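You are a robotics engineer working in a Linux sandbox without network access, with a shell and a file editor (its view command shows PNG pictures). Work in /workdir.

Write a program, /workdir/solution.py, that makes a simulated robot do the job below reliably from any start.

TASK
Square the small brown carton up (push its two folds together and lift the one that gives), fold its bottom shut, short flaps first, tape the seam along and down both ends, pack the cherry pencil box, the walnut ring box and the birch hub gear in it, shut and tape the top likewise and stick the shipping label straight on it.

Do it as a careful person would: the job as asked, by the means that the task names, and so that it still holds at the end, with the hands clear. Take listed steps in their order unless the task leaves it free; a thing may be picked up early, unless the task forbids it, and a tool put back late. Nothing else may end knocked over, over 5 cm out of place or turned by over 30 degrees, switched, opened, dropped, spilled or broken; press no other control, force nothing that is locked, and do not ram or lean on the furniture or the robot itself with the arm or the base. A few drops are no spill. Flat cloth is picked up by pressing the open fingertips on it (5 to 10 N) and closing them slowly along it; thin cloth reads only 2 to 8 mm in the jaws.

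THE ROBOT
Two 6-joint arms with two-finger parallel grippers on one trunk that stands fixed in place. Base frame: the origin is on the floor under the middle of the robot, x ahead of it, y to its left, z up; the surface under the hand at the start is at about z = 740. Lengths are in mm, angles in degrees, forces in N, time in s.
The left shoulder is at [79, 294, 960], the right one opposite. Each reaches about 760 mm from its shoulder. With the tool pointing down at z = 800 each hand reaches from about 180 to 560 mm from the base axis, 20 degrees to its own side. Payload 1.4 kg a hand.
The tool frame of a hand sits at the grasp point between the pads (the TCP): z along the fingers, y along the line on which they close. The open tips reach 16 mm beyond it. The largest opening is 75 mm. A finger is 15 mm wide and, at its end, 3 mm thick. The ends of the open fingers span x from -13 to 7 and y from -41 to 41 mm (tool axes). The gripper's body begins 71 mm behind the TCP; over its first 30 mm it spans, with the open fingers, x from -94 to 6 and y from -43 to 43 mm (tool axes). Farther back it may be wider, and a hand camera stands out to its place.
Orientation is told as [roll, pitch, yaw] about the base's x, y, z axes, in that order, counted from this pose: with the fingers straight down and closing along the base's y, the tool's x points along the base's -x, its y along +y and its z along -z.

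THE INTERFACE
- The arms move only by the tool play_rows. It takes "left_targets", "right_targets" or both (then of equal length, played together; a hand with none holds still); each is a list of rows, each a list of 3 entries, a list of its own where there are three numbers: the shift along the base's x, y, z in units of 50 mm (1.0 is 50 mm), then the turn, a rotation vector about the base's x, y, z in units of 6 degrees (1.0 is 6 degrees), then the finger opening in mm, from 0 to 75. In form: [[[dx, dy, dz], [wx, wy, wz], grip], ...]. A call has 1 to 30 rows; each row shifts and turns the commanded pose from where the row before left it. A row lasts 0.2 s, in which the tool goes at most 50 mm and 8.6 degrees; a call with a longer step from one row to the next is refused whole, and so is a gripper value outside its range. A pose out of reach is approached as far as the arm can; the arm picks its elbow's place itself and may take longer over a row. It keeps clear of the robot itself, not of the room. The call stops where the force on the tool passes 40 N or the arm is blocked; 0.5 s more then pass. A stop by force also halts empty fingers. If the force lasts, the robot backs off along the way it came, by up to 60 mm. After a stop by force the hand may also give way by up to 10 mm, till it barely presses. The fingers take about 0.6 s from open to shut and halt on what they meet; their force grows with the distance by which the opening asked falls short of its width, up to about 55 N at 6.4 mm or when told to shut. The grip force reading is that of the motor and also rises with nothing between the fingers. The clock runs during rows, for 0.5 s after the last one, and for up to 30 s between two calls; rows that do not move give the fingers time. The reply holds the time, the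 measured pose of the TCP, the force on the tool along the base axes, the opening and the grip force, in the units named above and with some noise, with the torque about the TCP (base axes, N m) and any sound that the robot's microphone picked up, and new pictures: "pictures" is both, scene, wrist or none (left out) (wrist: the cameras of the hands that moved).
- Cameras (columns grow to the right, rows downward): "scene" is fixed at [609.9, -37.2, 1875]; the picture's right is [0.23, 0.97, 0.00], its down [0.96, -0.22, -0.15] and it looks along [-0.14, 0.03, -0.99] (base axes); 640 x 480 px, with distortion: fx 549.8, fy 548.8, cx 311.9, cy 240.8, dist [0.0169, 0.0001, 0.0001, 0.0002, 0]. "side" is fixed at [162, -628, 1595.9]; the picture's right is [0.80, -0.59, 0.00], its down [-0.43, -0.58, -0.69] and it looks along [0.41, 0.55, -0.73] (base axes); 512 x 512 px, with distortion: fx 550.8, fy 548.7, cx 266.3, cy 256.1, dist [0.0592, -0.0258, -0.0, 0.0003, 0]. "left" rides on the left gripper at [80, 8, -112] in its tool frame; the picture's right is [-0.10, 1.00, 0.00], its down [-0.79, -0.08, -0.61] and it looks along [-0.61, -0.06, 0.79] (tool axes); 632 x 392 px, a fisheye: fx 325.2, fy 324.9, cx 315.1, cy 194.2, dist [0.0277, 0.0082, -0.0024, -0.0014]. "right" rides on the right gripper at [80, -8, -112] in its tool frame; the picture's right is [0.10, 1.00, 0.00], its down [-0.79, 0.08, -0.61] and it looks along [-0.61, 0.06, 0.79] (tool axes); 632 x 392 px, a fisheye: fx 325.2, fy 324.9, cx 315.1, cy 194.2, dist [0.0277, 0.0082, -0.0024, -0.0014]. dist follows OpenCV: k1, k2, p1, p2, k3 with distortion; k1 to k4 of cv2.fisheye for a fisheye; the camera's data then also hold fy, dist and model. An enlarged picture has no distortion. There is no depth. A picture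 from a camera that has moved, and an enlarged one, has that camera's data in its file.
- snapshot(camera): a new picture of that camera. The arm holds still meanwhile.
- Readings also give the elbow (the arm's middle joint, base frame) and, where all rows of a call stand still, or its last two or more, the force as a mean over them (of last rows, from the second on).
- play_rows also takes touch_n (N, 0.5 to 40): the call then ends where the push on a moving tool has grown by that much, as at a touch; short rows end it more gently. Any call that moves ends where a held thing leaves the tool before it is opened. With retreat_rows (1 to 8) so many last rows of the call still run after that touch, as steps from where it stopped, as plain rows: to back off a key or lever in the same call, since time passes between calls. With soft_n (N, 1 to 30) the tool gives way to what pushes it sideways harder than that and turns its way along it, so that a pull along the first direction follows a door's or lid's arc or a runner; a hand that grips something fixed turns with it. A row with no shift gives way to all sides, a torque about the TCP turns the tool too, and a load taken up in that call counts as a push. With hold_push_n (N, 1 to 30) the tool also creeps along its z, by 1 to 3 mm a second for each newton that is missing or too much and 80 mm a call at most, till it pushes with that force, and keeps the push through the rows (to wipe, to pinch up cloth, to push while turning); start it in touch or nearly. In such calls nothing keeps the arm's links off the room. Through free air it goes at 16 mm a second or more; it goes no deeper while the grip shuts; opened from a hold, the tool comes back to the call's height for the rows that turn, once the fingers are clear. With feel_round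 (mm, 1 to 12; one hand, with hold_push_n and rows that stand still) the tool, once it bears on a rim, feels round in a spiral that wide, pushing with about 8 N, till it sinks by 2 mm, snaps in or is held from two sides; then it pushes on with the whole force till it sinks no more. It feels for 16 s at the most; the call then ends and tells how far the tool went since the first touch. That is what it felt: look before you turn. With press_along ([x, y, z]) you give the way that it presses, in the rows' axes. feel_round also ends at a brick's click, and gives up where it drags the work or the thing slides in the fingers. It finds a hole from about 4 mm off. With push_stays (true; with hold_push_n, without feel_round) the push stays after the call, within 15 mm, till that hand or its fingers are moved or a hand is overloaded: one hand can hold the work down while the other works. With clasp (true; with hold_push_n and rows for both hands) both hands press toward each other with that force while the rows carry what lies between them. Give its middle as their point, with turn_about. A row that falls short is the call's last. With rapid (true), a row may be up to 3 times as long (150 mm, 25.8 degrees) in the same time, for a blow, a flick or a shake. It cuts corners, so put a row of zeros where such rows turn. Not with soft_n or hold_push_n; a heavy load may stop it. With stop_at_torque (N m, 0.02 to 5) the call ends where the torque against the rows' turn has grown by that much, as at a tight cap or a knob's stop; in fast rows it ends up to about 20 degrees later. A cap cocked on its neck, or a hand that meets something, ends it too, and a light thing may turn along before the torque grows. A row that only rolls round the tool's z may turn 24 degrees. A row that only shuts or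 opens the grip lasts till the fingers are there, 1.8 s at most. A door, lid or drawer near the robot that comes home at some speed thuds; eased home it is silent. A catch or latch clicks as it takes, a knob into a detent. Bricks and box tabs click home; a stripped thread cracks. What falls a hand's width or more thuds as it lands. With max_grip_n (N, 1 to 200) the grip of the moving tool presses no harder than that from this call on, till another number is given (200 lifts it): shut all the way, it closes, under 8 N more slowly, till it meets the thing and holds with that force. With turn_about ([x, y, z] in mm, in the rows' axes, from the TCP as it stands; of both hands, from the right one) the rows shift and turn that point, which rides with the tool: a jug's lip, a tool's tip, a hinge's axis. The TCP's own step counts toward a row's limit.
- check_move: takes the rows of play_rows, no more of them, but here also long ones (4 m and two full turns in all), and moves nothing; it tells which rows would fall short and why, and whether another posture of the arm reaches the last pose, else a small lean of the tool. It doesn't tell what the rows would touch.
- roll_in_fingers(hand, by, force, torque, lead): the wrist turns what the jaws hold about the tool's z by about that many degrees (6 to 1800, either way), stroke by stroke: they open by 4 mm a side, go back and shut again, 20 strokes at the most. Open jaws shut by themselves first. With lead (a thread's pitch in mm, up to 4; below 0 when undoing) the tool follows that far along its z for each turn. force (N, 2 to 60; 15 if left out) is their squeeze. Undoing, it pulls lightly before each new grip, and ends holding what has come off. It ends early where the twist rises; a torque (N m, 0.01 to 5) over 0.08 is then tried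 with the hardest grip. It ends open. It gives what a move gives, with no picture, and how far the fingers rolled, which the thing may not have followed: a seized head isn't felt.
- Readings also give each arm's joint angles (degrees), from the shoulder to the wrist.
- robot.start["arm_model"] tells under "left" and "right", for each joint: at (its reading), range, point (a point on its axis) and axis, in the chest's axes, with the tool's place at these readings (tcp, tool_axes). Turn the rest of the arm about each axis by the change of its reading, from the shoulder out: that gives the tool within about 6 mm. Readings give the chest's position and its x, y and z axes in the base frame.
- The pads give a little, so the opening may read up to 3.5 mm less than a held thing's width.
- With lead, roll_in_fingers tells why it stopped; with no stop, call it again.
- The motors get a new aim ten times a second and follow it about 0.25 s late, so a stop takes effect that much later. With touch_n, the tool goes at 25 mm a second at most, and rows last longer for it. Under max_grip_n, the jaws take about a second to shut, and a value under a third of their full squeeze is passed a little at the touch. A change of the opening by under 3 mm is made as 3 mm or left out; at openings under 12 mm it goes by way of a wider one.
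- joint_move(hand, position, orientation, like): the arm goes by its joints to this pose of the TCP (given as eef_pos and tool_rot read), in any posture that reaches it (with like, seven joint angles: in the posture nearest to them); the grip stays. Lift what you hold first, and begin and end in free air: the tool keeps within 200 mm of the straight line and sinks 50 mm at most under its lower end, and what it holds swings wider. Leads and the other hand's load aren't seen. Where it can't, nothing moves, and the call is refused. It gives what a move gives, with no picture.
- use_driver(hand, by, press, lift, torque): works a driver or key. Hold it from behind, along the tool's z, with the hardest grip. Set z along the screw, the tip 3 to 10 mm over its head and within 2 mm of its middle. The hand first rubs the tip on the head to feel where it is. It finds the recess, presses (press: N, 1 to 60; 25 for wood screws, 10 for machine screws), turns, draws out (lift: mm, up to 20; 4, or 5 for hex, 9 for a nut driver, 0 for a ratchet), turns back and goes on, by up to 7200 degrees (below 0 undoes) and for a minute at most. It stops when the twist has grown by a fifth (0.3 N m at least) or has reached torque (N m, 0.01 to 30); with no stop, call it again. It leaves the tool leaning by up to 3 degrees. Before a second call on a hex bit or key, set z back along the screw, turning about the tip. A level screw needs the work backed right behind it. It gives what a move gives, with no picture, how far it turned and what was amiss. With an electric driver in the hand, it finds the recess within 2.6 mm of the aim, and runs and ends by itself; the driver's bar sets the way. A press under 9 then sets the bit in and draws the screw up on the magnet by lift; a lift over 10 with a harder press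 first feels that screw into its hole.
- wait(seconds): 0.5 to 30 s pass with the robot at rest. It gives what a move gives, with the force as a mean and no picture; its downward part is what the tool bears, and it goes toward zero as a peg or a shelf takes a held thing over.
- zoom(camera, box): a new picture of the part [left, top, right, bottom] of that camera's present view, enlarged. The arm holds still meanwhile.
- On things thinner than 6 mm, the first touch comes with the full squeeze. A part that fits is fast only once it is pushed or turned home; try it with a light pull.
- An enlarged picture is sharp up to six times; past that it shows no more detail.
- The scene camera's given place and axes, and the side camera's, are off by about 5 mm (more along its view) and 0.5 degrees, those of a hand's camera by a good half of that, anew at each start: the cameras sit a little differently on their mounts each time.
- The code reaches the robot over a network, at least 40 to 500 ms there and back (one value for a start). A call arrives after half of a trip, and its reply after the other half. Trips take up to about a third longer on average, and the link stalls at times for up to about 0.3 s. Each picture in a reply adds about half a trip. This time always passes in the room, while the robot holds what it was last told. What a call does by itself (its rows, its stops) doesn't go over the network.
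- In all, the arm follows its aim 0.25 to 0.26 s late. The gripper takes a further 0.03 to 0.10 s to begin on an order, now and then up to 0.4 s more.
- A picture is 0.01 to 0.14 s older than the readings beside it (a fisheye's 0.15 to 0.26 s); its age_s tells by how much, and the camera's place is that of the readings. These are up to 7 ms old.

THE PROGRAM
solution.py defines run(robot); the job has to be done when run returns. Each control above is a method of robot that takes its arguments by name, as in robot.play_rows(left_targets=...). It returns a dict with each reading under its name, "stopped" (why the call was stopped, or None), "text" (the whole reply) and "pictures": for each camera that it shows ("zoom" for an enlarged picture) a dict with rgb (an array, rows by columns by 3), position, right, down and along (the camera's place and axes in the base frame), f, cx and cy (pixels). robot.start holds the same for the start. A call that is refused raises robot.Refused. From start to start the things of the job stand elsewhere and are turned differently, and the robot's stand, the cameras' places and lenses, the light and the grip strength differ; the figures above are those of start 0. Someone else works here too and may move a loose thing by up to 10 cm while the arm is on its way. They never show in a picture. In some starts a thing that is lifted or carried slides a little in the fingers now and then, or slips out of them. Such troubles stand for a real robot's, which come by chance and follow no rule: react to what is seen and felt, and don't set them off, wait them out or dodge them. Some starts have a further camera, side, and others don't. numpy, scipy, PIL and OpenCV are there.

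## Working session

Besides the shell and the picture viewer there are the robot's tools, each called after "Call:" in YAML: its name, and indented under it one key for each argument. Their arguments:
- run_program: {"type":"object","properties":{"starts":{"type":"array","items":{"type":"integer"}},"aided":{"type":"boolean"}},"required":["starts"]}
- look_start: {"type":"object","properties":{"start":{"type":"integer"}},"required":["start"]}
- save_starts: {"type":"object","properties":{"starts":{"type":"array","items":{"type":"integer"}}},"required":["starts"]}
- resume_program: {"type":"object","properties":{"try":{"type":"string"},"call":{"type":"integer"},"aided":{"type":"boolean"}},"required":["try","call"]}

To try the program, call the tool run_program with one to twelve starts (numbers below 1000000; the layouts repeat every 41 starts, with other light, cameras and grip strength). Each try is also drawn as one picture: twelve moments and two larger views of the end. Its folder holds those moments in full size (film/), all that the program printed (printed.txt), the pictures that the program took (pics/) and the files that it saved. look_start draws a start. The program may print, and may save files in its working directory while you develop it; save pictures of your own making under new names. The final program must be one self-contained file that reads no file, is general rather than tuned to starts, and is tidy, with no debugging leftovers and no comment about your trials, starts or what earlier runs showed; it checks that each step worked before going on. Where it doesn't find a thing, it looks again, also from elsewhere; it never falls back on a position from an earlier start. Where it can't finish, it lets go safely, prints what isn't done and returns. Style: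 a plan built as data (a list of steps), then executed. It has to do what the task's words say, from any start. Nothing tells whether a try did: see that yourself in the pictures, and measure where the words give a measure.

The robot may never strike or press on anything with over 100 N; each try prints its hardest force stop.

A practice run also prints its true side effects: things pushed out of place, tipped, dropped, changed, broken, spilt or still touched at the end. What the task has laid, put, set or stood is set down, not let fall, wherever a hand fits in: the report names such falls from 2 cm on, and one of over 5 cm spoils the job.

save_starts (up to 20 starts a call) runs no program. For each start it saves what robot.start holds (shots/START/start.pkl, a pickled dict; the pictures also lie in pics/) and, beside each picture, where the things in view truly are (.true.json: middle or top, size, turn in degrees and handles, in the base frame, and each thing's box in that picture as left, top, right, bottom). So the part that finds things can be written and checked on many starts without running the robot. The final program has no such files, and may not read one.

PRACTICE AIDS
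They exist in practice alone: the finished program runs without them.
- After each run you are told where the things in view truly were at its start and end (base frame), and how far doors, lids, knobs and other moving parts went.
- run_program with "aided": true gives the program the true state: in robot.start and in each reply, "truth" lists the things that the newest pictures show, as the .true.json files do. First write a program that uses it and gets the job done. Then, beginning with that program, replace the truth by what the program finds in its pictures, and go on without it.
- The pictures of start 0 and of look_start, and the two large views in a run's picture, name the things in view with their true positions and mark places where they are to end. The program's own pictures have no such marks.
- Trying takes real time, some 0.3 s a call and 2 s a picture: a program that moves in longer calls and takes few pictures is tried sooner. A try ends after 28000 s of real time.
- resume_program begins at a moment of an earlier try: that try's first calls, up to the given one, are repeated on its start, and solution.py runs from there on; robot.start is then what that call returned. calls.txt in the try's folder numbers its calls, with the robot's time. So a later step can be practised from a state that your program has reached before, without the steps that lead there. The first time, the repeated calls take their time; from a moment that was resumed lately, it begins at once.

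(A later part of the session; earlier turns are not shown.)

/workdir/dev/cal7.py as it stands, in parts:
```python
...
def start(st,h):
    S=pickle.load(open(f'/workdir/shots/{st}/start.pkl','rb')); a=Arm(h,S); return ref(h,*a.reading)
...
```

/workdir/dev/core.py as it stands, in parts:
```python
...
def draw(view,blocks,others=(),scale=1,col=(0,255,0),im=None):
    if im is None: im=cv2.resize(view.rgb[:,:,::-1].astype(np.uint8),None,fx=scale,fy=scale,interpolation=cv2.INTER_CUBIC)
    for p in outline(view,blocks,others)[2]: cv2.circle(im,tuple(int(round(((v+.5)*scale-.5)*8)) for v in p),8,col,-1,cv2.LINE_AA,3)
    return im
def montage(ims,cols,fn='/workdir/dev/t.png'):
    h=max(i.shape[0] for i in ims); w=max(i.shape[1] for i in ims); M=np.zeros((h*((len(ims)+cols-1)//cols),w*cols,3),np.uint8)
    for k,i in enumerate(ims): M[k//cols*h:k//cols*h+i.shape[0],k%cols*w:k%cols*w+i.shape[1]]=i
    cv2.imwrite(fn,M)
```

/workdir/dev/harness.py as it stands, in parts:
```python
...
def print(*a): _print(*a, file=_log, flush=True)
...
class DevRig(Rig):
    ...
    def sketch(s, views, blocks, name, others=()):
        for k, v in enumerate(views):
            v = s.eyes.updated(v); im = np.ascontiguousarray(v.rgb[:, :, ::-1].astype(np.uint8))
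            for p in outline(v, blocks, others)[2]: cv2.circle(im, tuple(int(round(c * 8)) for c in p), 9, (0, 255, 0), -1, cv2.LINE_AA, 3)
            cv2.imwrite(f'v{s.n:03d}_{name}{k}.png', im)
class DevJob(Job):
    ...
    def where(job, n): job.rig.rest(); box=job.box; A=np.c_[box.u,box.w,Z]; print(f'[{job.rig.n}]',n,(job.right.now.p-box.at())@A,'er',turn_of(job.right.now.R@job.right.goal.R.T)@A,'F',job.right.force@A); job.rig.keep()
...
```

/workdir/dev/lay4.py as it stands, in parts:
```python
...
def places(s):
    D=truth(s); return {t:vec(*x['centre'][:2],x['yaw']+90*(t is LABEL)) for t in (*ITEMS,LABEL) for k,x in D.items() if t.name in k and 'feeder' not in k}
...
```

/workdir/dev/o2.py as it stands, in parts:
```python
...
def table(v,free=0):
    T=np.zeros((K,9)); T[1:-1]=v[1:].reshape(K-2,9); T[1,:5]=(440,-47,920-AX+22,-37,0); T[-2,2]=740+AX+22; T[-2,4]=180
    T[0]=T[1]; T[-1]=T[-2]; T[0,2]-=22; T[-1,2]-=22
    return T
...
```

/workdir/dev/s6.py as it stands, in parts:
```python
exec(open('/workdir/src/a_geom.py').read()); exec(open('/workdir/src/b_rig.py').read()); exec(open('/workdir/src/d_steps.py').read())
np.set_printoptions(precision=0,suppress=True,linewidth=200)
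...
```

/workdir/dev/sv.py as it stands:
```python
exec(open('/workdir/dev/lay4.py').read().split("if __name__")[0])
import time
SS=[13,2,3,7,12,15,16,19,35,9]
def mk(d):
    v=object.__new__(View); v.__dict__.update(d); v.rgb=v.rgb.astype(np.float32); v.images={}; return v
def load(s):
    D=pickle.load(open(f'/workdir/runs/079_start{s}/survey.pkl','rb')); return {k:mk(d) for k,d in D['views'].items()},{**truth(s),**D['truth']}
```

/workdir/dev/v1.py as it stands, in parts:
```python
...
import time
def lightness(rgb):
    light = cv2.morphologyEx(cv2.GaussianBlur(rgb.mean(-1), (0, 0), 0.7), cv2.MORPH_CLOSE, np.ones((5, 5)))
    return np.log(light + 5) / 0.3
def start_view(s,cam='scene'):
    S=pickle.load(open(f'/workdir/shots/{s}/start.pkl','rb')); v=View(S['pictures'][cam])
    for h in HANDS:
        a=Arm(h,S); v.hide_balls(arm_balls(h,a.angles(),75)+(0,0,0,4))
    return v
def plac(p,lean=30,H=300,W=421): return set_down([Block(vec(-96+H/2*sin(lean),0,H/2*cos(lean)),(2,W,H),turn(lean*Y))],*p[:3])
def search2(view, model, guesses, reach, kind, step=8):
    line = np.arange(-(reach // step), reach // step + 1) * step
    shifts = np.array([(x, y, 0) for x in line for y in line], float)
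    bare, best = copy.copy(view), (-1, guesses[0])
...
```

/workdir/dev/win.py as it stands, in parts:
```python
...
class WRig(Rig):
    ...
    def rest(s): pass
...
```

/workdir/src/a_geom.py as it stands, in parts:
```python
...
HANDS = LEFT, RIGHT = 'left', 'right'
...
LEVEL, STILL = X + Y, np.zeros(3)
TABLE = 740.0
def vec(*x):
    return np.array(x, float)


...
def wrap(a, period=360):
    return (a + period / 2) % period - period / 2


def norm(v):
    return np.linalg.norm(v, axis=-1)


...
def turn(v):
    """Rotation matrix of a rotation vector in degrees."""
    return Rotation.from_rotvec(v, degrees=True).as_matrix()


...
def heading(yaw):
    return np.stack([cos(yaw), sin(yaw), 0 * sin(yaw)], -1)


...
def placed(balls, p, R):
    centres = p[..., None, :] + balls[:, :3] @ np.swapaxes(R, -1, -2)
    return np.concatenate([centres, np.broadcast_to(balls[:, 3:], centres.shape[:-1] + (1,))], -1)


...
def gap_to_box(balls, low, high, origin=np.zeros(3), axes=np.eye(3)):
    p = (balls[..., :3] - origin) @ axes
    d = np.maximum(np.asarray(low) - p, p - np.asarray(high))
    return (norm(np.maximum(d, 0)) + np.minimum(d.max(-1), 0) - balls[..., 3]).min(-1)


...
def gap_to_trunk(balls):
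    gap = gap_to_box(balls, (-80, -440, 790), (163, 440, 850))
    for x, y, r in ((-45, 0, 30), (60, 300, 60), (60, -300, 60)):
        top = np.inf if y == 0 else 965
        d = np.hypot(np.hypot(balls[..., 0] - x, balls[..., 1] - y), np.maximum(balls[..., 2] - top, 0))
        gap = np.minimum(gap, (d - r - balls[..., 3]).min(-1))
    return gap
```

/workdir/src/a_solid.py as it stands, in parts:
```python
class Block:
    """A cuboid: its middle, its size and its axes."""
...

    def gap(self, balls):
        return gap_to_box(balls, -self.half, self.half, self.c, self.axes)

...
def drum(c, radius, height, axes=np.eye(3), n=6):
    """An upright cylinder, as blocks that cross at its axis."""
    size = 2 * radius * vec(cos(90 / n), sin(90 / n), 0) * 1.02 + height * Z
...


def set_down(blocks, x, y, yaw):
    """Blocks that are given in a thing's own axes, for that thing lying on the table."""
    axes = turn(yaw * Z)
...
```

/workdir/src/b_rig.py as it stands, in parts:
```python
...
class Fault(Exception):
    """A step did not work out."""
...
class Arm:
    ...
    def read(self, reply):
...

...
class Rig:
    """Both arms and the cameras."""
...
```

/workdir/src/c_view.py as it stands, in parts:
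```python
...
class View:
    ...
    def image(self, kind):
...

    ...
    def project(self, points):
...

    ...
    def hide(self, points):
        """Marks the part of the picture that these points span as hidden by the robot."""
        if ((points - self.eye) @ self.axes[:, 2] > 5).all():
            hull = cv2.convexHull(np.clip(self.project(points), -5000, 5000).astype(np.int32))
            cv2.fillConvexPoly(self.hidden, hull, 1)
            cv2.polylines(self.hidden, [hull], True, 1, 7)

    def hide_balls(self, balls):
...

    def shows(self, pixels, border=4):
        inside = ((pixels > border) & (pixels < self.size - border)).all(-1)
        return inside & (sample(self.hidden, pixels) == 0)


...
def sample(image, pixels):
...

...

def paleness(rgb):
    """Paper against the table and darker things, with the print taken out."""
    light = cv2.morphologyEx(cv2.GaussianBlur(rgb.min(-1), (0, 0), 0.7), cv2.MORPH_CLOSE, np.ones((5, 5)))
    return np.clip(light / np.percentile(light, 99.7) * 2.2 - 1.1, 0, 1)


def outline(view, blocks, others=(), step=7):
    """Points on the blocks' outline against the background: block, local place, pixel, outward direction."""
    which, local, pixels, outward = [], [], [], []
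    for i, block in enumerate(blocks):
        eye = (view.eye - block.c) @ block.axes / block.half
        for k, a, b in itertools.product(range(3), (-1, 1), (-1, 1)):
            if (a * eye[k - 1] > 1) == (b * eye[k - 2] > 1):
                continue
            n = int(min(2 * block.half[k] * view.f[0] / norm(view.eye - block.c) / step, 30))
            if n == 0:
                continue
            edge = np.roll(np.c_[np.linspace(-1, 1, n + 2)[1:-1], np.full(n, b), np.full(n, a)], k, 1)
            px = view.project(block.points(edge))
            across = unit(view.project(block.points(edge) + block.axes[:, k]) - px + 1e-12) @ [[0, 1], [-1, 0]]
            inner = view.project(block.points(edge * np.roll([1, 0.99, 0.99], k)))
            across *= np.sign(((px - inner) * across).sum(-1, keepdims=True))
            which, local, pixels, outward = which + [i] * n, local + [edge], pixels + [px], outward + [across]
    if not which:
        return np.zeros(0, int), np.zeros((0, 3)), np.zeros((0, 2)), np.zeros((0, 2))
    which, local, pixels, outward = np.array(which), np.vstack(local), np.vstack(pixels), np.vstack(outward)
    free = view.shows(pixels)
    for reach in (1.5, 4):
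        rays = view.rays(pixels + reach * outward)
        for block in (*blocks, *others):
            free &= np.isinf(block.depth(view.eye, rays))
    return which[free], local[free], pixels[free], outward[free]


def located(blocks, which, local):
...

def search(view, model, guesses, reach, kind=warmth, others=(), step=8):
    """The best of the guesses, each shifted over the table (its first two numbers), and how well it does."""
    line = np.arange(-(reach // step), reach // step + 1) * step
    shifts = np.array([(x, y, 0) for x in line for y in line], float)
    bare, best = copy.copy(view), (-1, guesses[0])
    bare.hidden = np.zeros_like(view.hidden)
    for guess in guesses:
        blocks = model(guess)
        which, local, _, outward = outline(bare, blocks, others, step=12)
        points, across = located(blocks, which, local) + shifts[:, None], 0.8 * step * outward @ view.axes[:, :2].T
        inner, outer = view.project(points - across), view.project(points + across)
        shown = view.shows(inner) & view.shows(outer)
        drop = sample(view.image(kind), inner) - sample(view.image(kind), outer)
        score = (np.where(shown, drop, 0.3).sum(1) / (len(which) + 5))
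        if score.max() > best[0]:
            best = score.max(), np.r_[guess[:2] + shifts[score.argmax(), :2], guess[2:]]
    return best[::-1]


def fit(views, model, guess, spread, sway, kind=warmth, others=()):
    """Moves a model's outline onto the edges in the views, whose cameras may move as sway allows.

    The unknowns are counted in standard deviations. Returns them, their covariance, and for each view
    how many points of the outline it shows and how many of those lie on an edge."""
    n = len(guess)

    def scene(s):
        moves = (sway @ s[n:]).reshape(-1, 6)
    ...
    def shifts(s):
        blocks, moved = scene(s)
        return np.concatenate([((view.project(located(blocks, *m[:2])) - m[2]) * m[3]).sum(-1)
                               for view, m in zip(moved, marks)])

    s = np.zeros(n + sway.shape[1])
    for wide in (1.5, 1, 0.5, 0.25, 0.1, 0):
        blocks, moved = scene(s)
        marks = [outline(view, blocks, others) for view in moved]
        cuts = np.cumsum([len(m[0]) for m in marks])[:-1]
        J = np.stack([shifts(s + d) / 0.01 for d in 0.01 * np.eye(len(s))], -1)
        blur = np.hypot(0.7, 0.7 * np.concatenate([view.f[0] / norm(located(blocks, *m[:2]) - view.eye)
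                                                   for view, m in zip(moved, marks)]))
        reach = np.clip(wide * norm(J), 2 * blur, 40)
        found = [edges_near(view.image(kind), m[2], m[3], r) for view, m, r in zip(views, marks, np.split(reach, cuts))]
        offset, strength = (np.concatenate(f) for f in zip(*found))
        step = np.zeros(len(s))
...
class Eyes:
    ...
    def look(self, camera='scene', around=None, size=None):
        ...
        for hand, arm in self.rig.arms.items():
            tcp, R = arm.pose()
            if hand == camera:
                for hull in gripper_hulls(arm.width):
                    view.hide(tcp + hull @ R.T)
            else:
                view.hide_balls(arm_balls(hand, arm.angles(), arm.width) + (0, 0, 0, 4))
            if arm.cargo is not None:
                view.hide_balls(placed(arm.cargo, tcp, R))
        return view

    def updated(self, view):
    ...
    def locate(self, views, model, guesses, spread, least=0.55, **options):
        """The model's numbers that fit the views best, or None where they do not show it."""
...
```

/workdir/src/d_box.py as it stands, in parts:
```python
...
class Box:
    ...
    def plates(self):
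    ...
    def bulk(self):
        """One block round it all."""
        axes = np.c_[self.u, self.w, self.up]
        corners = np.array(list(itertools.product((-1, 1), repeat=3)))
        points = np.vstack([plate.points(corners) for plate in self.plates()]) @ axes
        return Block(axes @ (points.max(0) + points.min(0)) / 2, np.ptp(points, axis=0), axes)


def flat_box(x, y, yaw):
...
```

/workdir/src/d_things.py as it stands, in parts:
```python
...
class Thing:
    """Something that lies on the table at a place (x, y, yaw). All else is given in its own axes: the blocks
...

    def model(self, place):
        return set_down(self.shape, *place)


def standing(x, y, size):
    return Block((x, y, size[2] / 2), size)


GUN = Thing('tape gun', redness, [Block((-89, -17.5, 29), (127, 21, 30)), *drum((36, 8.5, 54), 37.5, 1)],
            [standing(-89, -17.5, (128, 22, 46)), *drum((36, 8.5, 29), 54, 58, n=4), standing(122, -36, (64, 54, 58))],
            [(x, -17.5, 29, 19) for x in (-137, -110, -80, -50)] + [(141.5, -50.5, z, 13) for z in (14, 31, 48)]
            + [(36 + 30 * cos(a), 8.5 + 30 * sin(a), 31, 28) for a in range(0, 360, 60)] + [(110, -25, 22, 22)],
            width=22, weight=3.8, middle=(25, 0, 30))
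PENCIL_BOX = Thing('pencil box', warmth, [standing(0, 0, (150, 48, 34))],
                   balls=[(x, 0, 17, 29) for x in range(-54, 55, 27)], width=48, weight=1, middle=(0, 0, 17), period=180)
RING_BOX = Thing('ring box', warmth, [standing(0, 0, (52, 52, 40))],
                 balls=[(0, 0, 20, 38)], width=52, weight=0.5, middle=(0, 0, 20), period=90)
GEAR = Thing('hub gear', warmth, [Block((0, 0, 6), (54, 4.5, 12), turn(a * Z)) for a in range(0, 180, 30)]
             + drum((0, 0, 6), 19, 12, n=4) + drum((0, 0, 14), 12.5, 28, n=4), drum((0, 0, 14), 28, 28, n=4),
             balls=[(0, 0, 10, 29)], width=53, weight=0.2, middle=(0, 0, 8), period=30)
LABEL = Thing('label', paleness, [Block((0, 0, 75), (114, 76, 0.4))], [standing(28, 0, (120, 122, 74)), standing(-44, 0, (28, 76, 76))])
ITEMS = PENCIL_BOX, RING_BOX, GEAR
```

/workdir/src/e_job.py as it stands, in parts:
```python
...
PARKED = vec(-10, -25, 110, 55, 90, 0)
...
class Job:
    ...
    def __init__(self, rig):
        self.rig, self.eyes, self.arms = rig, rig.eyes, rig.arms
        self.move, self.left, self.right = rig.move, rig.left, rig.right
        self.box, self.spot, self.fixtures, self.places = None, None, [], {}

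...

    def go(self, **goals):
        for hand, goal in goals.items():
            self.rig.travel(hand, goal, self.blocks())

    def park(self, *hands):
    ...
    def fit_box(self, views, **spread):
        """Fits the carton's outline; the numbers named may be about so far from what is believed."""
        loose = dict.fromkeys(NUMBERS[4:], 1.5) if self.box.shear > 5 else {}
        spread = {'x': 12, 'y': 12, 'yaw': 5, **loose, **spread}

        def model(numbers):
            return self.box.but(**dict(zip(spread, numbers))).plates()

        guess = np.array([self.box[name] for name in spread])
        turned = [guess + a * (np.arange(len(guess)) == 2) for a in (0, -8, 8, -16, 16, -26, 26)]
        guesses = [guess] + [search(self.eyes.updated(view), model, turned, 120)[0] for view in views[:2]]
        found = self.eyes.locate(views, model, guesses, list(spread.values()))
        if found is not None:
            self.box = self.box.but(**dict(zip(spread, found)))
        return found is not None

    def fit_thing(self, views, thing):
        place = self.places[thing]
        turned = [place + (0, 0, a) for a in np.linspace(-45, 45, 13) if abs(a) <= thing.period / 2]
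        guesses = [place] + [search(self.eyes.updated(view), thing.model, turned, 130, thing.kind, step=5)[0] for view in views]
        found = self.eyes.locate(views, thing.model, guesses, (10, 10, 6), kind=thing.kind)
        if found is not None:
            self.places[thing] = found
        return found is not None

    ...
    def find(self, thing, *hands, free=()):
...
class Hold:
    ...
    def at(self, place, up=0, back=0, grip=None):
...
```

View /workdir/dev/t.png

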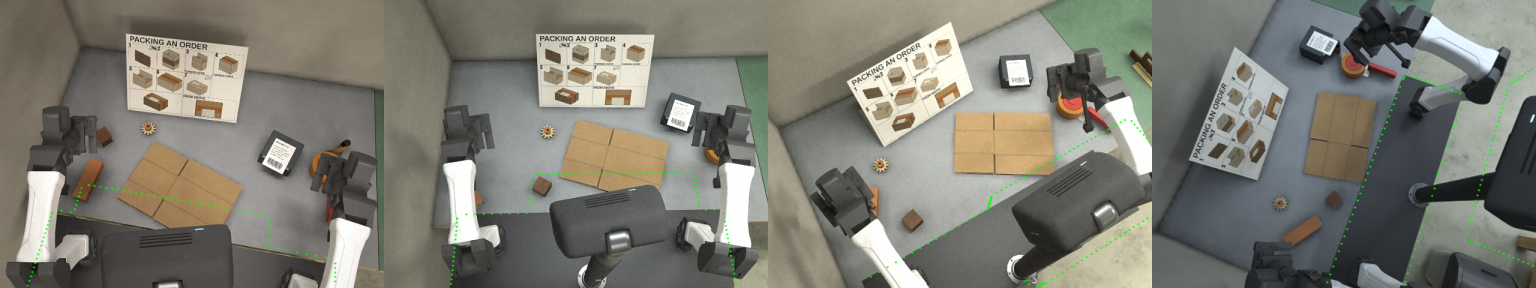

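```bash
cd /workdir; python3 - <<'EOF'
import re
def sub(f,a,b,n=1):
    s=open(f).read(); assert s.count(a)>=1,(f,a); open(f,'w').write(s.replace(a,b) if n==0 else s.replace(a,b,n))
f='src/a_solid.py'
sub(f,'''    def gap(self, balls):''','''    def corners(self):
        return self.points(np.array(list(itertools.product((-1, 1), repeat=3))))

    def gap(self, balls):''')
open(f,'a').write('''

def grid(reach, step):
    """Shifts over the table."""
    line = np.arange(-(reach // step), reach // step + 1) * step
    return np.array([(x, y, 0) for x in line for y in line], float)


PLATFORM, HEAD = Block((41.5, 0, 820), (243, 880, 60)), Block((-25, 0, 1530), (90, 190, 60))

''')
f='src/a_geom.py'
sub(f,"    gap = gap_to_box(balls, (-80, -440, 790), (163, 440, 850))\n","    gap = PLATFORM.gap(balls)\n")
f='src/d_box.py'
sub(f,'''        corners = np.array(list(itertools.product((-1, 1), repeat=3)))
        points = np.vstack([plate.points(corners) for plate in self.plates()]) @ axes''','''        points = np.vstack([plate.corners() for plate in self.plates()]) @ axes''')
f='src/c_view.py'
sub(f,"as hidden by the robot.","as hidden.")
sub(f,'''    def shows(self''','''    def without(self, blocks):
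        view = copy.copy(self)
        view.hidden = self.hidden.copy()
        for block in blocks:
            view.hide(block.corners())
        return view

    def shows(self''')
s=open(f).read()
a=s.index('def paleness'); b=s.index('def outline')
s=s[:a]+'''def lightness(rgb):
    """Paper against darker things, with the print taken out."""
    return np.log(cv2.morphologyEx(cv2.GaussianBlur(rgb.mean(-1), (0, 0), 0.7), cv2.MORPH_CLOSE, np.ones((5, 5))) + 5) / 0.3


def coolness(rgb):
    """The grey table against the walls, the floor and the next table."""
    rgb = cv2.GaussianBlur(rgb, (0, 0), 1)
    return (rgb[..., 2] - rgb[..., 1]) / (rgb.sum(-1) + 25) / 0.04


'''+open(f).read()[a:]
s=s.replace("def outline(view, blocks, others=(), step=7)","def outline(view, blocks, step=7)").replace("for block in (*blocks, *others):","for block in blocks:")
a=s.index('def search'); b=s.index('def fit')
s=s[:a]+'''def search(views, model, guesses, shifts, kind=warmth, step=8):
    """How well the best of the guesses does, each shifted over the table (its first two numbers), and that one."""
    best = -1, guesses[0]
    for guess in guesses:
        blocks, total, count = model(guess), np.zeros(len(shifts)), 5
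        for view in views:
            bare = copy.copy(view)
            bare.hidden = np.zeros((1, 1))
            which, local, _, outward = outline(bare, blocks, step=np.clip(max(map(max, (b.half for b in blocks))) / 8, 4, 12))
            points, across = located(blocks, which, local) + shifts[:, None], 0.8 * step * outward @ view.axes[:, :2].T
            inner, outer = view.project(points - across), view.project(points + across)
            drop = np.clip(sample(view.image(kind), inner) - sample(view.image(kind), outer), -1, 1)
            total, count = total + np.where(view.shows(inner) & view.shows(outer), drop, 0.3).sum(1), count + len(which)
        if total.max() / count > best[0]:
            best = total.max() / count, np.r_[guess[:2] + shifts[total.argmax(), :2], guess[2:]]
    return best


'''+s[b:]
s=s.replace("kind=warmth, others=()):","kind=warmth):").replace("outline(view, blocks, others)","outline(view, blocks)")
s=s.replace('''                view.hide_balls(placed(arm.cargo, tcp, R))
        return view''','''                view.hide_balls(placed(arm.cargo, tcp, R))
        return view.without([PLATFORM, HEAD])''')
open(f,'w').write(s)
EOF
sed -i 's/outline(view,blocks,others)/outline(view,blocks)/' dev/core.py; sed -i 's/outline(v, blocks, others)/outline(v, blocks)/' dev/harness.py
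cat > dev/v4.py <<'EOF'
exec(open('/workdir/dev/sv.py').read())
# colours of the items against the table round them
for s in SS:
    V,T=load(s); o=f'{s:2d} '
    for t in (PENCIL_BOX,RING_BOX,GEAR):
        x=[x for k,x in T.items() if t.name in k][0]; o+=' || '
        for k in V:
            if k[0]=='z' and t.name not in k or k in('left','right','w2','w3','w1'): continue
            v=V[k]; c=vec(*x['centre'][:2],TABLE+{PENCIL_BOX:34,RING_BOX:40,GEAR:12}[t]); 
            P=v.project(c+grid(20,4)); Q=v.project(c*LEVEL+TABLE*Z+(t.span/2+35)*heading(np.arange(0,360,10.)))
            if not v.shows(P).all(): continue
            col=lambda P: np.array([sample(v.rgb[...,i],P) for i in range(3)]).T
            a=col(P).mean(0); b=np.median(col(Q[v.shows(Q)]),0); o+=f"{k[0]} {a.sum()/b.sum():.2f} "
    print(o)
EOF
python3 dev/v4.py
```

```text
13  || s 0.85 w 0.91 z 0.84  || s 0.60 z 0.59  || s 0.81 z 0.78 
 2  || s 0.69 z 0.66  || w 0.92  || s 0.88 w 0.88 z 0.87 
 3  ||  || s 0.60 z 0.59  || s 0.88 w 0.82 z 0.84 
 7  || s 0.92 w 0.91 z 0.91  || w 0.65  || s 0.84 w 0.89 z 0.84 
12  || s 0.93 w 0.97 z 0.92  || s 0.64 z 0.63  || s 0.88 w 0.79 z 0.88 
15  || s 0.97 w 0.89 z 0.96  || s 0.65 w 0.85 z 0.63  || s 0.93 w 0.96 z 0.93 
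16  || w 0.90  || s 0.57 w 0.54 z 0.57  || s 0.91 z 0.90 
19  || w 0.93  || s 0.60 z 0.60  || s 0.89 w 0.78 z 0.85 
35  || s 0.96 w 0.93 z 0.95  || s 0.64 w 0.60 z 0.63  || s 0.90 w 0.74 z 0.88 
 9  || s 0.86 w 0.88 z 0.86  || s 0.63 z 0.62  || s 0.83 z 0.82 
```

```bash
cd /workdir; python3 - <<'EOF'
def sub(f,a,b,n=1):
    s=open(f).read(); assert s.count(a)>=1,(f,a); open(f,'w').write(s.replace(a,b) if n==0 else s.replace(a,b,n))
f='src/d_things.py'
sub(f,"ITEMS = PENCIL_BOX",'''FLAT_CARTON = Thing('carton', warmth, [standing(0, 0, (373, 253, 8))], period=180)
PLACARD = Thing('placard', lightness, [Block((-21, 0, 130), (1, 421, 300), turn(30 * Y))],
                [Block((x, 0, 130), (4, 424, 304), turn(lean * Y)) for x, lean in ((-21, 30), (76, -10))])
TABLE_TOP = Thing('table', coolness, [Block((0, 0, 0), (700, 1200, 0.2))])
WALLS = [standing(0, 700, (3000, 200, 1500)), standing(450, 0, (200, 3000, 1500))]
ITEMS = PENCIL_BOX''')
EOF
cat > dev/v5.py <<'EOF'
exec(open('/workdir/dev/sv.py').read())
def scan(view, thing, spots, yaws, least):
    step = np.clip(thing.span / 25, 4, 10)
    pixels = view.project(spots + thing.shape[0].c[2] * Z)
    spots = spots[view.shows(pixels) & (sample(ndimage.maximum_filter(view.image(thing.kind), 5), pixels) > least)]
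    tiles = [spots[(spots // 200 == tile).all(1)] for tile in np.unique(spots // 200, axis=0)]
    return sorted([search([view], thing.model, [vec(*tile.mean(0)[:2], a) for a in yaws], tile - tile.mean(0), thing.kind, step) for tile in tiles],key=lambda r:-r[0])
for s in SS:
    V,T=load(s); t=time.time()
    for k in V: V[k]=V[k].without([PLATFORM,HEAD])
    vs=[V[k] for k in ('scene','left','right')]
    sc,g=search(vs,PLACARD.model,[vec(700,-100,a) for a in range(-48,49,6)],grid(420,15),lightness,15); P={PLACARD:g}; o=f'{s} plac {sc:.2f} {g}'
    c=g+turn(g[2]*Z)@(-220,0,0)
    sc,g=search([v.without(PLACARD.model(g)) for v in vs],TABLE_TOP.model,[c+(0,0,a) for a in range(-16,17,2)],grid(200,12),coolness,12); print(o,f'table {sc:.2f} {g} {time.time()-t:.1f}s')
    for th in (FLAT_CARTON,GUN,LABEL,*ITEMS):
        t=time.time(); st=np.clip(th.span/25,4,10); sp=grid(600,st); sp=sp[abs(sp[:,0])<350]@turn(g[2]*Z).T+(g[0],g[1],TABLE)
        tr=[x for k,x in T.items() if th.name in k and 'feeder' not in k]; 
        tr=vec(*tr[0]['centre'][:2]) if th is not FLAT_CARTON else (vec(*T['small brown carton left wall']['centre'][:2])+T['small brown carton back wall']['centre'][:2])/2 if tr else None
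        if th is GUN and not [k for k in T if 'tape gun' in k]: tr=vec(0,0)
        o=f'   {th.name:10s}'; best=(0,None)
        for k in ('scene','w0','w1','w2','w3'):
            v=V[k].without([b for u,p in P.items() for b in set_down(u.bulk,*p)])
            yaws=np.arange(0,th.period,6 if th.span>200 else 10.) if th not in (GUN,LABEL) else g[2]+np.arange(-48,49,6)
            R=scan(v,th,sp,yaws,-1 if th is GUN else .4)
            good=[r for r in R if norm(r[1][:2]-tr)<30+20*(th is FLAT_CARTON)]; bad=[r for r in R if norm(r[1][:2]-tr)>=55]
            o+=f" | {k[:2]} {good[0][0] if good else 0:.2f}/{bad[0][0] if bad else 0:.2f}"
            if good and good[0][0]>best[0]: best=good[0]
        if best[1] is not None: P[th]=best[1]
        print(o,f'{time.time()-t:.1f}s')
EOF
sed -i "s/tr=vec(\*tr\[0\]\['centre'\]\[:2\]) if th is not FLAT_CARTON/tr=(vec(*tr[0]['centre'][:2]) if tr else vec(0,0)) if th is not FLAT_CARTON/" dev/v5.py; python3 dev/v5.py
```

```text
13 plac 0.43 [ 580. -445.  -42.] table 0.29 [ 308.5 -405.8  -46. ] 3.8s
   carton     | sc 0.55/0.33 | w0 0.00/0.18 | w1 0.00/0.17 | w2 0.48/0.35 | w3 0.57/0.25 2.9s
   tape gun   | sc 0.00/0.41 | w0 0.00/0.26 | w1 0.00/0.23 | w2 0.00/0.28 | w3 0.00/0.28 6.0s
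   label      | sc 0.26/0.22 | w0 0.00/0.29 | w1 0.00/0.23 | w2 0.00/0.28 | w3 0.00/0.26 1.9s
   pencil box | sc 0.65/0.35 | w0 0.77/0.48 | w1 0.68/0.50 | w2 0.00/0.38 | w3 0.00/0.26 1.0s
   ring box   | sc 0.53/0.26 | w0 0.00/0.23 | w1 0.00/0.23 | w2 0.08/0.28 | w3 0.00/0.26 0.7s
   hub gear   | sc 0.28/0.25 | w0 0.00/0.22 | w1 0.00/0.23 | w2 0.00/0.27 | w3 0.53/0.27 1.1s
2 plac 0.60 [715. 110.   0.] table 0.34 [531. -10.   0.] 4.0s
   carton     | sc 0.57/0.29 | w0 0.30/0.35 | w1 0.00/0.44 | w2 0.63/0.41 | w3 0.00/0.26 2.8s
   tape gun   | sc 0.00/0.26 | w0 0.00/0.28 | w1 0.00/0.28 | w2 0.89/0.36 | w3 0.53/0.27 9.6s
   label      | sc 0.75/0.27 | w0 0.00/0.23 | w1 0.00/0.23 | w2 0.00/0.26 | w3 0.83/0.25 1.3s
   pencil box | sc 0.74/0.37 | w0 0.22/0.30 | w1 0.00/0.42 | w2 0.00/0.33 | w3 0.00/0.35 1.0s
   ring box   | sc 0.49/0.34 | w0 0.07/0.40 | w1 0.00/0.39 | w2 0.00/0.34 | w3 0.00/0.27 0.8s
   hub gear   | sc 0.30/0.25 | w0 0.00/0.25 | w1 0.00/0.22 | w2 0.26/0.21 | w3 0.00/0.24 1.1s
3 plac 0.41 [715. -25.   0.] table 0.37 [495. -49.   0.] 3.9s
   carton     | sc 0.61/0.37 | w0 0.00/0.38 | w1 0.00/0.23 | w2 0.40/0.26 | w3 0.00/0.50 2.5s
   tape gun   | sc 0.00/0.26 | w0 0.00/0.27 | w1 0.00/0.27 | w2 0.86/0.33 | w3 0.00/0.27 9.2s
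   label      | sc 0.75/0.24 | w0 0.00/0.26 | w1 0.00/0.26 | w2 0.00/0.24 | w3 0.80/0.25 1.7s
   pencil box | sc 0.00/0.25 | w0 0.61/0.38 | w1 0.53/0.43 | w2 0.00/0.23 | w3 0.00/0.29 0.7s
   ring box   | sc 0.45/0.17 | w0 0.00/0.28 | w1 0.61/0.22 | w2 0.00/0.27 | w3 0.30/0.20 0.5s
   hub gear   | sc 0.21/0.16 | w0 0.51/0.21 | w1 0.39/0.21 | w2 0.00/0.21 | w3 0.00/0.20 0.8s
7 plac 0.44 [ 700. -145.  -12.] table 0.32 [556.8 -27.3   0. ] 3.5s
   carton     | sc 0.65/0.36 | w0 0.41/0.47 | w1 0.56/0.33 | w2 0.47/0.32 | w3 0.00/0.26 2.8s
   tape gun   | sc 0.41/0.32 | w0 0.00/0.27 | w1 0.00/0.27 | w2 0.89/0.28 | w3 0.00/0.27 8.2s
   label      | sc 0.60/0.24 | w0 0.00/0.26 | w1 0.00/0.24 | w2 0.00/0.22 | w3 0.60/0.21 1.0s
   pencil box | sc 0.80/0.23 | w0 0.67/0.28 | w1 0.87/0.24 | w2 0.00/0.24 | w3 0.00/0.23 0.8s
   ring box   | sc 0.28/0.26 | w0 0.58/0.25 | w1 0.00/0.25 | w2 0.00/0.25 | w3 0.00/0.26 0.5s
   hub gear   | sc 0.27/0.21 | w0 0.14/0.26 | w1 0.39/0.23 | w2 0.00/0.25 | w3 0.00/0.26 0.9s
12 plac 0.44 [685. -25.   6.] table 0.35 [ 502.2 -108.     0. ] 3.5s
   carton     | sc 0.71/0.33 | w0 0.00/0.25 | w1 0.00/0.30 | w2 0.53/0.39 | w3 0.62/0.43 2.7s
   tape gun   | sc 0.52/0.36 | w0 0.00/0.25 | w1 0.00/0.27 | w2 0.90/0.42 | w3 0.00/0.28 8.9s
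   label      | sc 0.50/0.20 | w0 0.00/0.25 | w1 0.00/0.23 | w2 0.00/0.44 | w3 0.57/0.28 0.9s
   pencil box | sc 0.53/0.24 | w0 0.78/0.19 | w1 0.71/0.29 | w2 0.00/0.27 | w3 0.00/0.36 0.9s
   ring box   | sc 0.36/0.22 | w0 0.00/0.19 | w1 0.47/0.22 | w2 0.00/0.25 | w3 0.00/0.34 0.6s
   hub gear   | sc 0.21/0.22 | w0 0.42/0.17 | w1 0.25/0.19 | w2 0.00/0.27 | w3 0.00/0.25 1.1s
15 plac 0.53 [790. -40.  -6.] table 0.37 [607.2   7.    0. ] 3.7s
   carton     | sc 0.71/0.30 | w0 0.00/0.26 | w1 0.00/0.26 | w2 0.39/0.26 | w3 0.00/0.33 2.8s
   tape gun   | sc 0.59/0.30 | w0 0.00/0.27 | w1 0.00/0.28 | w2 0.00/0.28 | w3 0.00/0.29 9.0s
   label      | sc 0.62/0.16 | w0 0.00/0.23 | w1 0.00/0.25 | w2 0.31/0.21 | w3 0.82/0.22 0.9s
   pencil box | sc 0.72/0.25 | w0 0.42/0.30 | w1 0.00/0.30 | w2 0.00/0.45 | w3 0.00/0.40 1.0s
   ring box   | sc 0.42/0.23 | w0 0.00/0.26 | w1 0.51/0.34 | w2 0.00/0.35 | w3 0.00/0.40 0.8s
   hub gear   | sc -0.00/0.24 | w0 0.34/0.26 | w1 0.00/0.26 | w2 0.00/0.28 | w3 0.00/0.26 1.2s
16 plac 0.56 [715. -10.   0.] table 0.38 [ 483. -130.    2.] 3.4s
   carton     | sc 0.75/0.39 | w0 0.00/0.33 | w1 0.00/0.30 | w2 0.42/0.41 | w3 0.00/0.55 2.5s
   tape gun   | sc 0.00/0.35 | w0 0.00/0.27 | w1 0.00/0.27 | w2 0.82/0.27 | w3 0.00/0.28 8.9s
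   label      | sc 0.67/0.22 | w0 0.00/0.23 | w1 0.00/0.26 | w2 0.83/0.34 | w3 0.73/0.28 0.9s
   pencil box | sc 0.53/0.29 | w0 0.81/0.39 | w1 0.58/0.30 | w2 0.00/0.38 | w3 0.00/0.28 0.8s
   ring box   | sc 0.56/0.23 | w0 0.49/0.26 | w1 0.61/0.24 | w2 0.00/0.31 | w3 0.00/0.28 0.6s
   hub gear   | sc 0.22/0.24 | w0 0.00/0.27 | w1 0.27/0.18 | w2 0.00/0.28 | w3 0.00/0.28 0.9s
19 plac 0.40 [715. -25.   6.] table 0.36 [496.2 -96.    0. ] 3.3s
   carton     | sc 0.65/0.27 | w0 0.00/0.31 | w1 0.00/0.19 | w2 0.49/0.27 | w3 0.59/0.27 2.6s
   tape gun   | sc 0.31/0.26 | w0 0.00/0.25 | w1 0.00/0.27 | w2 0.87/0.30 | w3 0.00/0.27 9.1s
   label      | sc 0.78/0.23 | w0 0.00/0.25 | w1 0.00/0.21 | w2 0.35/0.29 | w3 0.67/0.26 2.3s
   pencil box | sc 0.00/0.25 | w0 0.81/0.25 | w1 0.00/0.28 | w2 0.00/0.39 | w3 0.00/0.39 0.8s
   ring box   | sc 0.53/0.22 | w0 0.57/0.26 | w1 0.56/0.16 | w2 0.00/0.24 | w3 0.00/0.31 0.7s
   hub gear   | sc 0.23/0.19 | w0 0.42/0.24 | w1 0.30/0.20 | w2 0.00/0.24 | w3 0.00/0.36 1.0s
35 plac 0.77 [850. -85.   0.] table 0.49 [ 642. -109.    2.] 3.8s
   carton     | sc 0.65/0.45 | w0 0.00/0.38 | w1 0.00/0.23 | w2 0.00/0.29 | w3 0.52/0.40 2.8s
   tape gun   | sc 0.59/0.30 | w0 0.00/0.27 | w1 0.00/0.27 | w2 0.50/0.27 | w3 0.00/0.27 7.9s
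   label      | sc 0.82/0.21 | w0 0.00/0.24 | w1 0.00/0.24 | w2 0.25/0.24 | w3 0.84/0.21 1.4s
   pencil box | sc 0.63/0.25 | w0 0.82/0.32 | w1 0.78/0.28 | w2 0.00/0.28 | w3 0.00/0.26 0.9s
   ring box   | sc 0.60/0.27 | w0 0.59/0.25 | w1 0.48/0.25 | w2 0.18/0.22 | w3 0.00/0.27 0.7s
   hub gear   | sc 0.30/0.22 | w0 0.26/0.22 | w1 0.23/0.22 | w2 0.00/0.29 | w3 0.33/0.23 1.0s
9 plac 0.60 [ 715. -100.    0.] table 0.36 [ 507. -100.    0.] 3.7s
   carton     | sc 0.73/0.36 | w0 0.00/0.21 | w1 0.00/0.17 | w2 0.48/0.31 | w3 0.58/0.27 2.6s
   tape gun   | sc 0.00/0.29 | w0 0.00/0.25 | w1 0.00/0.26 | w2 0.83/0.32 | w3 0.00/0.27 10.4s
   label      | sc 0.82/0.19 | w0 0.00/0.26 | w1 0.00/0.20 | w2 0.78/0.24 | w3 0.00/0.27 3.9s
   pencil box | sc 0.62/0.22 | w0 0.74/0.27 | w1 0.60/0.03 | w2 0.00/0.28 | w3 0.00/0.27 0.6s
   ring box   | sc 0.50/0.23 | w0 0.00/0.26 | w1 0.00/0.15 | w2 0.00/0.25 | w3 0.00/0.28 0.5s
   hub gear   | sc 0.31/0.20 | w0 0.41/0.18 | w1 0.00/0.15 | w2 0.00/0.26 | w3 0.25/0.27 0.8s
```

```bash
cd /workdir; python3 - <<'EOF'
def sub(f,a,b,n=1):
    s=open(f).read(); assert s.count(a)>=1,(f,a); open(f,'w').write(s.replace(a,b) if n==0 else s.replace(a,b,n))
f='src/c_view.py'
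sub(f,"outline(bare, blocks, step=np.clip(max(map(max, (b.half for b in blocks))) / 8, 4, 12))","outline(bare, blocks, step=1.2 * step)")
f='src/d_things.py'
sub(f,'''    def model(self, place):
        return set_down(self.shape, *place)
''','''    def model(self, place):
        return set_down(self.shape, *place)

    def blocks(self, place):
        return set_down(self.bulk, *place)

    def cover(self, place):
        return placed(self.balls, vec(place[0], place[1], TABLE), turn(place[2] * Z))
''')
sub(f,"drum((0, 0, 14), 28, 28, n=4),\n","drum((0, 0, 6), 28, 12, n=4) + drum((0, 0, 14), 13, 28, n=2),\n")
f='src/e_job.py'
s=open(f).read()
a=s.index("        self.box, self.spot, self.fixtures"); b=s.index("    def go(")
s=s[:a]+'''        self.table, self.box, self.spot, self.places, self.homes = None, None, None, {}, {}

    def things(self, *without):
        return [block for thing, place in self.places.items() if thing not in without for block in thing.blocks(place)]

    def loose(self, *without):
        return self.things(*without) + (self.box.plates() if self.box else [])

    def blocks(self, *without):
        return self.loose(*without) + ([] if self.table is None else set_down(WALLS, *self.table))

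    def margin(self, points):
        """How far inside the table's edges these points lie."""
        top = TABLE_TOP.model(self.table)[0]
        return (top.half - np.abs((points - top.c) @ top.axes))[..., :2].min(-1)

'''+s[b:]
s=s.replace('''        guesses = [guess] + [search(self.eyes.updated(view), model, turned, 120)[0] for view in views[:2]]
''','''        views = [view.without(self.things(PLACARD)) for view in views]
        guesses = [guess] + [search([self.eyes.updated(view)], model, turned, grid(120, 8))[1] for view in views[:2]]
''')
s=s.replace('''        guesses = [place] + [search(self.eyes.updated(view), thing.model, turned, 130, thing.kind, step=5)[0] for view in views]
''','''        views = [view.without(self.loose(thing)) for view in views]
        guesses = [place] + [search([self.eyes.updated(view)], thing.model, turned, grid(130, 5), thing.kind, 5)[1] for view in views]
''')
open(f,'w').write(s)
EOF
cat > src/e_survey.py <<'EOF'

# ----------------------------------------------------------------------------- the survey

LOOKOUTS = {LEFT: ((-120, 380), (60, 230)), RIGHT: ((-120, -430), (60, -230))}      # places on the table, in its axes


def find_table(job):
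    """Finds the placard, and from there the table, whose back and left edges are walls."""
    def fitted(thing, views, guesses, reach):
        found = [search(some, thing.model, guesses, grid(reach, 13), thing.kind, 13)[1] for some in (views, views[:1], views[1:3])]
        return job.eyes.locate(views, thing.model, found, (20, 20, 4), 0.45, kind=thing.kind)

    views = []
    for swing in (0, -25, 12):
        job.go(**dict.fromkeys(HANDS, PARKED - swing * np.eye(6)[0]))
        views = [job.eyes.look(camera) for camera in ('scene', *HANDS)] + views
        placard = fitted(PLACARD, views, [vec(700, -100, a) for a in range(-48, 49, 6)], 420)
        if placard is not None:
            job.places[PLACARD] = placard
            guesses = [placard - 220 * heading(placard[2]) + a * Z for a in range(-16, 17, 2)]
            job.table = fitted(TABLE_TOP, [view.without(job.things()) for view in views], guesses, 200)
            if job.table is not None:
                return
    raise Fault('the table is not to be seen')


def scan(job, view, thing, yaws):
    """The places on the table where a view may show a thing, each with how well it does."""
    step, view = np.clip(thing.span / 25, 5, 10), job.eyes.updated(view).without(job.loose())
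    spots = grid(900, step) + job.table * LEVEL + TABLE * Z
    pixels = view.project(spots + thing.shape[0].c[2] * Z)
    near = ndimage.maximum_filter(np.where(view.hidden, 0, view.image(thing.kind)), 15)
    spots = spots[view.shows(pixels) & (job.margin(spots) > 0) & (sample(near, pixels) > 0.4)]
    tiles = [spots[(spots // 200 == tile).all(1)] for tile in np.unique(spots // 200, axis=0)]
    model = thing.blocks if thing is GEAR else thing.model
    return [search([view], model, [vec(*tile.mean(0)[:2], a) for a in yaws], tile - tile.mean(0), thing.kind, step) for tile in tiles]


def look_round(job, sights):
    views = [job.eyes.look()]
    for hand, spots in LOOKOUTS.items():
        for x, y in spots:
            target = set_down([standing(x, y, STILL)], *job.table)[0].c
            views.append(job.look_from_elsewhere(hand, target, sights.setdefault((x, y), []), distance=(400, 560), height=(45, 85)))
        job.park(hand)
    return views


def discover(job, thing, views, sights):
    """Searches the whole table for a thing, and has a closer look at the likeliest places."""
    yaws = job.table[2] + (np.arange(-54, 55, 6) if thing.period == 360 else np.arange(0, thing.period, 6))
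    for looked in range(3):
        found = sorted((f for view in views for f in scan(job, view, thing, yaws)), key=lambda f: -f[0])
        for score, place in [f for f in found if f[0] > 0.45 - 0.07 * looked][:3]:
            job.places[thing] = place
            try:
                return job.find(thing, free=[job.nearer(place)])
            except Fault:
                del job.places[thing]
        views[:] = views[-5:] + look_round(job, sights)
    raise Fault(f'the {thing.name} is not to be seen')


def survey(job):
    """Finds everything; what is found is left out of the search for the rest."""
    sights = {}
    views = look_round(job, sights)
    for thing in (FLAT_CARTON, GUN, LABEL, *ITEMS):
        discover(job, thing, views, sights)
    job.park(*HANDS)
    job.homes = dict(job.places)
    x, y, yaw = job.places.pop(FLAT_CARTON)
    job.box = max((flat_box(x, y, wrap(yaw + a)) for a in (0, 180)), key=lambda box: slots_shown(job, box, views))


def slots_shown(job, box, views):
    """How dark the flat carton is where the slots between its upper flaps should be."""
    points = np.array([[box.at(-35 + off, 3, up) for up in (*range(15, 70, 6), *range(-170, -110, 6))] for off in range(-15, 16)])
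    darkness = []
    for view in map(job.eyes.updated, views):
        pixels = view.project(points)
        whole = view.shows(pixels).all(0)
        if whole.sum() > 6:
            profile = sample(view.rgb.sum(-1), pixels[:, whole]).mean(1)
            darkness.append(1 - profile.min() / np.median(profile))
    return np.mean(darkness or [0])
EOF
python3 - <<'EOF'
def sub(f,a,b,n=1):
    s=open(f).read(); assert s.count(a)>=1,(f,a); open(f,'w').write(s.replace(a,b) if n==0 else s.replace(a,b,n))
sub('/workdir/src/e_job.py','''    def go(self''','''    def nearer(self, place):
        return LEFT if place[1] > 0 else RIGHT

    def go(self''')
EOF
cat > dev/v6.py <<'EOF'
# offline survey on the saved views
exec(open('/workdir/dev/sv.py').read())
class FR: Refused=RuntimeError
class SJob(Job):
    def go(s,**k): pass
    def look_from_elsewhere(s,hand,target,sights,**o):
        if o: s.k+=1; return s.V[f'w{(s.k-1)%4}']
        best=min((s.V[f'w{k}'] for k in range(4)),key=lambda v:norm(v.project(target)-(316,110))); s.extra+=1; return best
for s in (list(map(int,sys.argv[1:])) or SS):
    V,T=load(s); FR.start=pickle.load(open(f'/workdir/shots/{s}/start.pkl','rb')); j=SJob(Rig(FR)); j.V={k:v.without([PLATFORM,HEAD]) for k,v in V.items()}; j.k=j.extra=0; t=time.time()
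    def look(camera='scene',around=None,size=None):
        if around is None: return j.V[camera]
        for k,v in j.V.items():
            if k[0]=='z' and size<420 and norm((around-T[k[1:]]['centre'])[:2])<60: return v
        return j.V['scene']
    j.eyes.look=look
    try: find_table(j); survey(j)
    except Fault as e: print(s,'FAULT',e); continue
    o=f'{s:2d} table {j.table} plac {j.places[PLACARD]} looks {j.k} +{j.extra} {time.time()-t:.0f}s\n    '
    for th in (GUN,LABEL,*ITEMS):
        x=[x for k,x in T.items() if th.name in k and 'feeder' not in k]; p=j.places[th]
        o+=f" {th.name[:4]} {np.r_[p[:2]-x[0]['centre'][:2],wrap(p[2]-x[0]['yaw']-90*(th is LABEL),th.period)].round().astype(int) if x else p}"
    x=T['small brown carton inside']; vs=[j.V[k] for k in ('scene','w0','w1','w2','w3')]
    print(o,'yaw',round(j.box.yaw-x['yaw']),[round(slots_shown(j,flat_box(*j.box.middle[:2],j.box.yaw+a),vs),2) for a in (0,180)])
EOF
python3 dev/v6.py
```

```text
13 FAULT the label is not to be seen
 2 table [535.5  -9.   -0.2] plac [729.  122.8   1.9] looks 8 +1 28s
     tape [-4 -8  0] labe [-9 -6  0] penc [-7 -6  0] ring [-6 -6 -1] hub  [-8 -7  0] yaw 0 [np.float32(0.51), np.float32(0.01)]
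 3 table [489.1 -51.    0.1] plac [707.4 -34.5  -1.5] looks 4 +2 24s
     tape [-4 -3  0] labe [-5  2 -1] penc [-4  1  0] ring [-5  1  0] hub  [-6  2  1] yaw 0 [np.float32(0.65), np.float32(0.02)]
 7 table [543.  -51.3  -0.2] plac [ 751.7 -143.9   -5.4] looks 4 +0 22s
     tape [-6  1  1] labe [-5  0 -1] penc [-3  3  0] ring [-1  3 -1] hub  [-2  0  0] yaw 0 [np.float32(0.46), np.float32(0.01)]
12 table [ 492.  -109.    -0.1] plac [681.2 -29.9   6. ] looks 8 +0 23s
     tape [-2 -4  1] labe [-3 -3 -1] penc [ 0 -3  0] ring [-1 -2  0] hub  [-2 -4 -1] yaw 0 [np.float32(0.61), np.float32(0.02)]
15 table [597.8  -1.8   0.1] plac [776.5 -41.9  -6.1] looks 12 +0 22s
     tape [4 2 2] labe [2 2 0] penc [1 2 0] ring [2 2 0] hub  [2 1 2] yaw 0 [np.float32(0.48), np.float32(0.0)]
16 FAULT the hub gear is not to be seen
19 table [ 487.4 -105.4   -0.2] plac [693.1 -19.5   6.4] looks 4 +1 23s
     tape [-5 -2  1] labe [-7 -3  0] penc [-5 -2  0] ring [-5 -1 -2] hub  [-6 -2 -1] yaw 0 [np.float32(0.58), np.float32(0.01)]
35 FAULT the hub gear is not to be seen
 9 table [ 489.8 -103.    -0.3] plac [705.6 -99.8  -3.3] looks 8 +1 26s
     tape [-3 -3  0] labe [-3 -1  0] penc [1 2 0] ring [-1 -3  0] hub  [-4 -2  0] yaw 0 [np.float32(0.66), np.float32(0.02)]
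```

```bash
cd /workdir; cat > dev/v7.py <<'EOF'
exec(open('/workdir/dev/sv.py').read())
ims=[]
for s in SS:
    V,T=load(s); x=[x for k,x in T.items() if 'hub gear' in k][0]; o=f'{s:2d} '; c=vec(*x['centre'])
    for r,st in ((28,5),(23,8),(21,10),(18,12)):
        o+=' | '
        for k in ('scene','w0','w1'):
            m=lambda p: set_down(drum((0,0,8),r,16,n=4),*p)
            o+=f"{search([V[k]],m,[c*LEVEL],grid(25,4),warmth,st)[0]:.2f} "
    print(o)
    p=V['scene'].project(c).astype(int); sl=np.s_[max(p[1]-25,0):p[1]+25,max(p[0]-25,0):p[0]+25]
    ims+=[cv2.resize(np.hstack([V['scene'].rgb[sl][:,:,::-1],np.repeat(V['scene'].image(warmth)[sl][...,None]*255,3,2)]).astype(np.uint8),None,fx=3,fy=3)]
montage(ims,5)
EOF
python3 dev/v7.py
```

```text
13  | 0.25 0.17 0.00  | 0.00 0.00 0.00  | 0.00 0.00 0.00  | 0.00 0.00 0.00 
 2  | 0.24 0.22 0.18  | 0.00 0.35 0.37  | 0.00 0.00 0.00  | 0.00 0.00 0.00 
 3  | 0.23 0.41 0.33  | 0.00 0.46 0.46  | 0.00 0.00 0.00  | 0.00 0.00 0.00 
 7  | 0.19 0.24 0.27  | 0.00 0.36 0.33  | 0.00 0.00 0.00  | 0.00 0.00 0.00 
12  | 0.19 0.30 0.28  | 0.00 0.47 0.39  | 0.00 0.00 0.00  | 0.00 0.00 0.00 
15  | 0.17 0.27 0.27  | 0.00 0.47 0.25  | 0.00 0.00 0.00  | 0.00 0.00 0.00 
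16  | 0.17 0.00 0.19  | 0.36 0.00 0.35  | 0.00 0.00 0.46  | 0.00 0.00 0.00 
19  | 0.24 0.38 0.34  | 0.00 0.42 0.44  | 0.00 0.00 0.00  | 0.00 0.00 0.00 
35  | 0.23 0.21 0.23  | 0.43 0.00 0.00  | 0.00 0.00 0.00  | 0.00 0.00 0.00 
 9  | 0.19 0.33 0.00  | 0.39 0.00 0.00  | 0.00 0.00 0.00  | 0.00 0.00 0.00 
```

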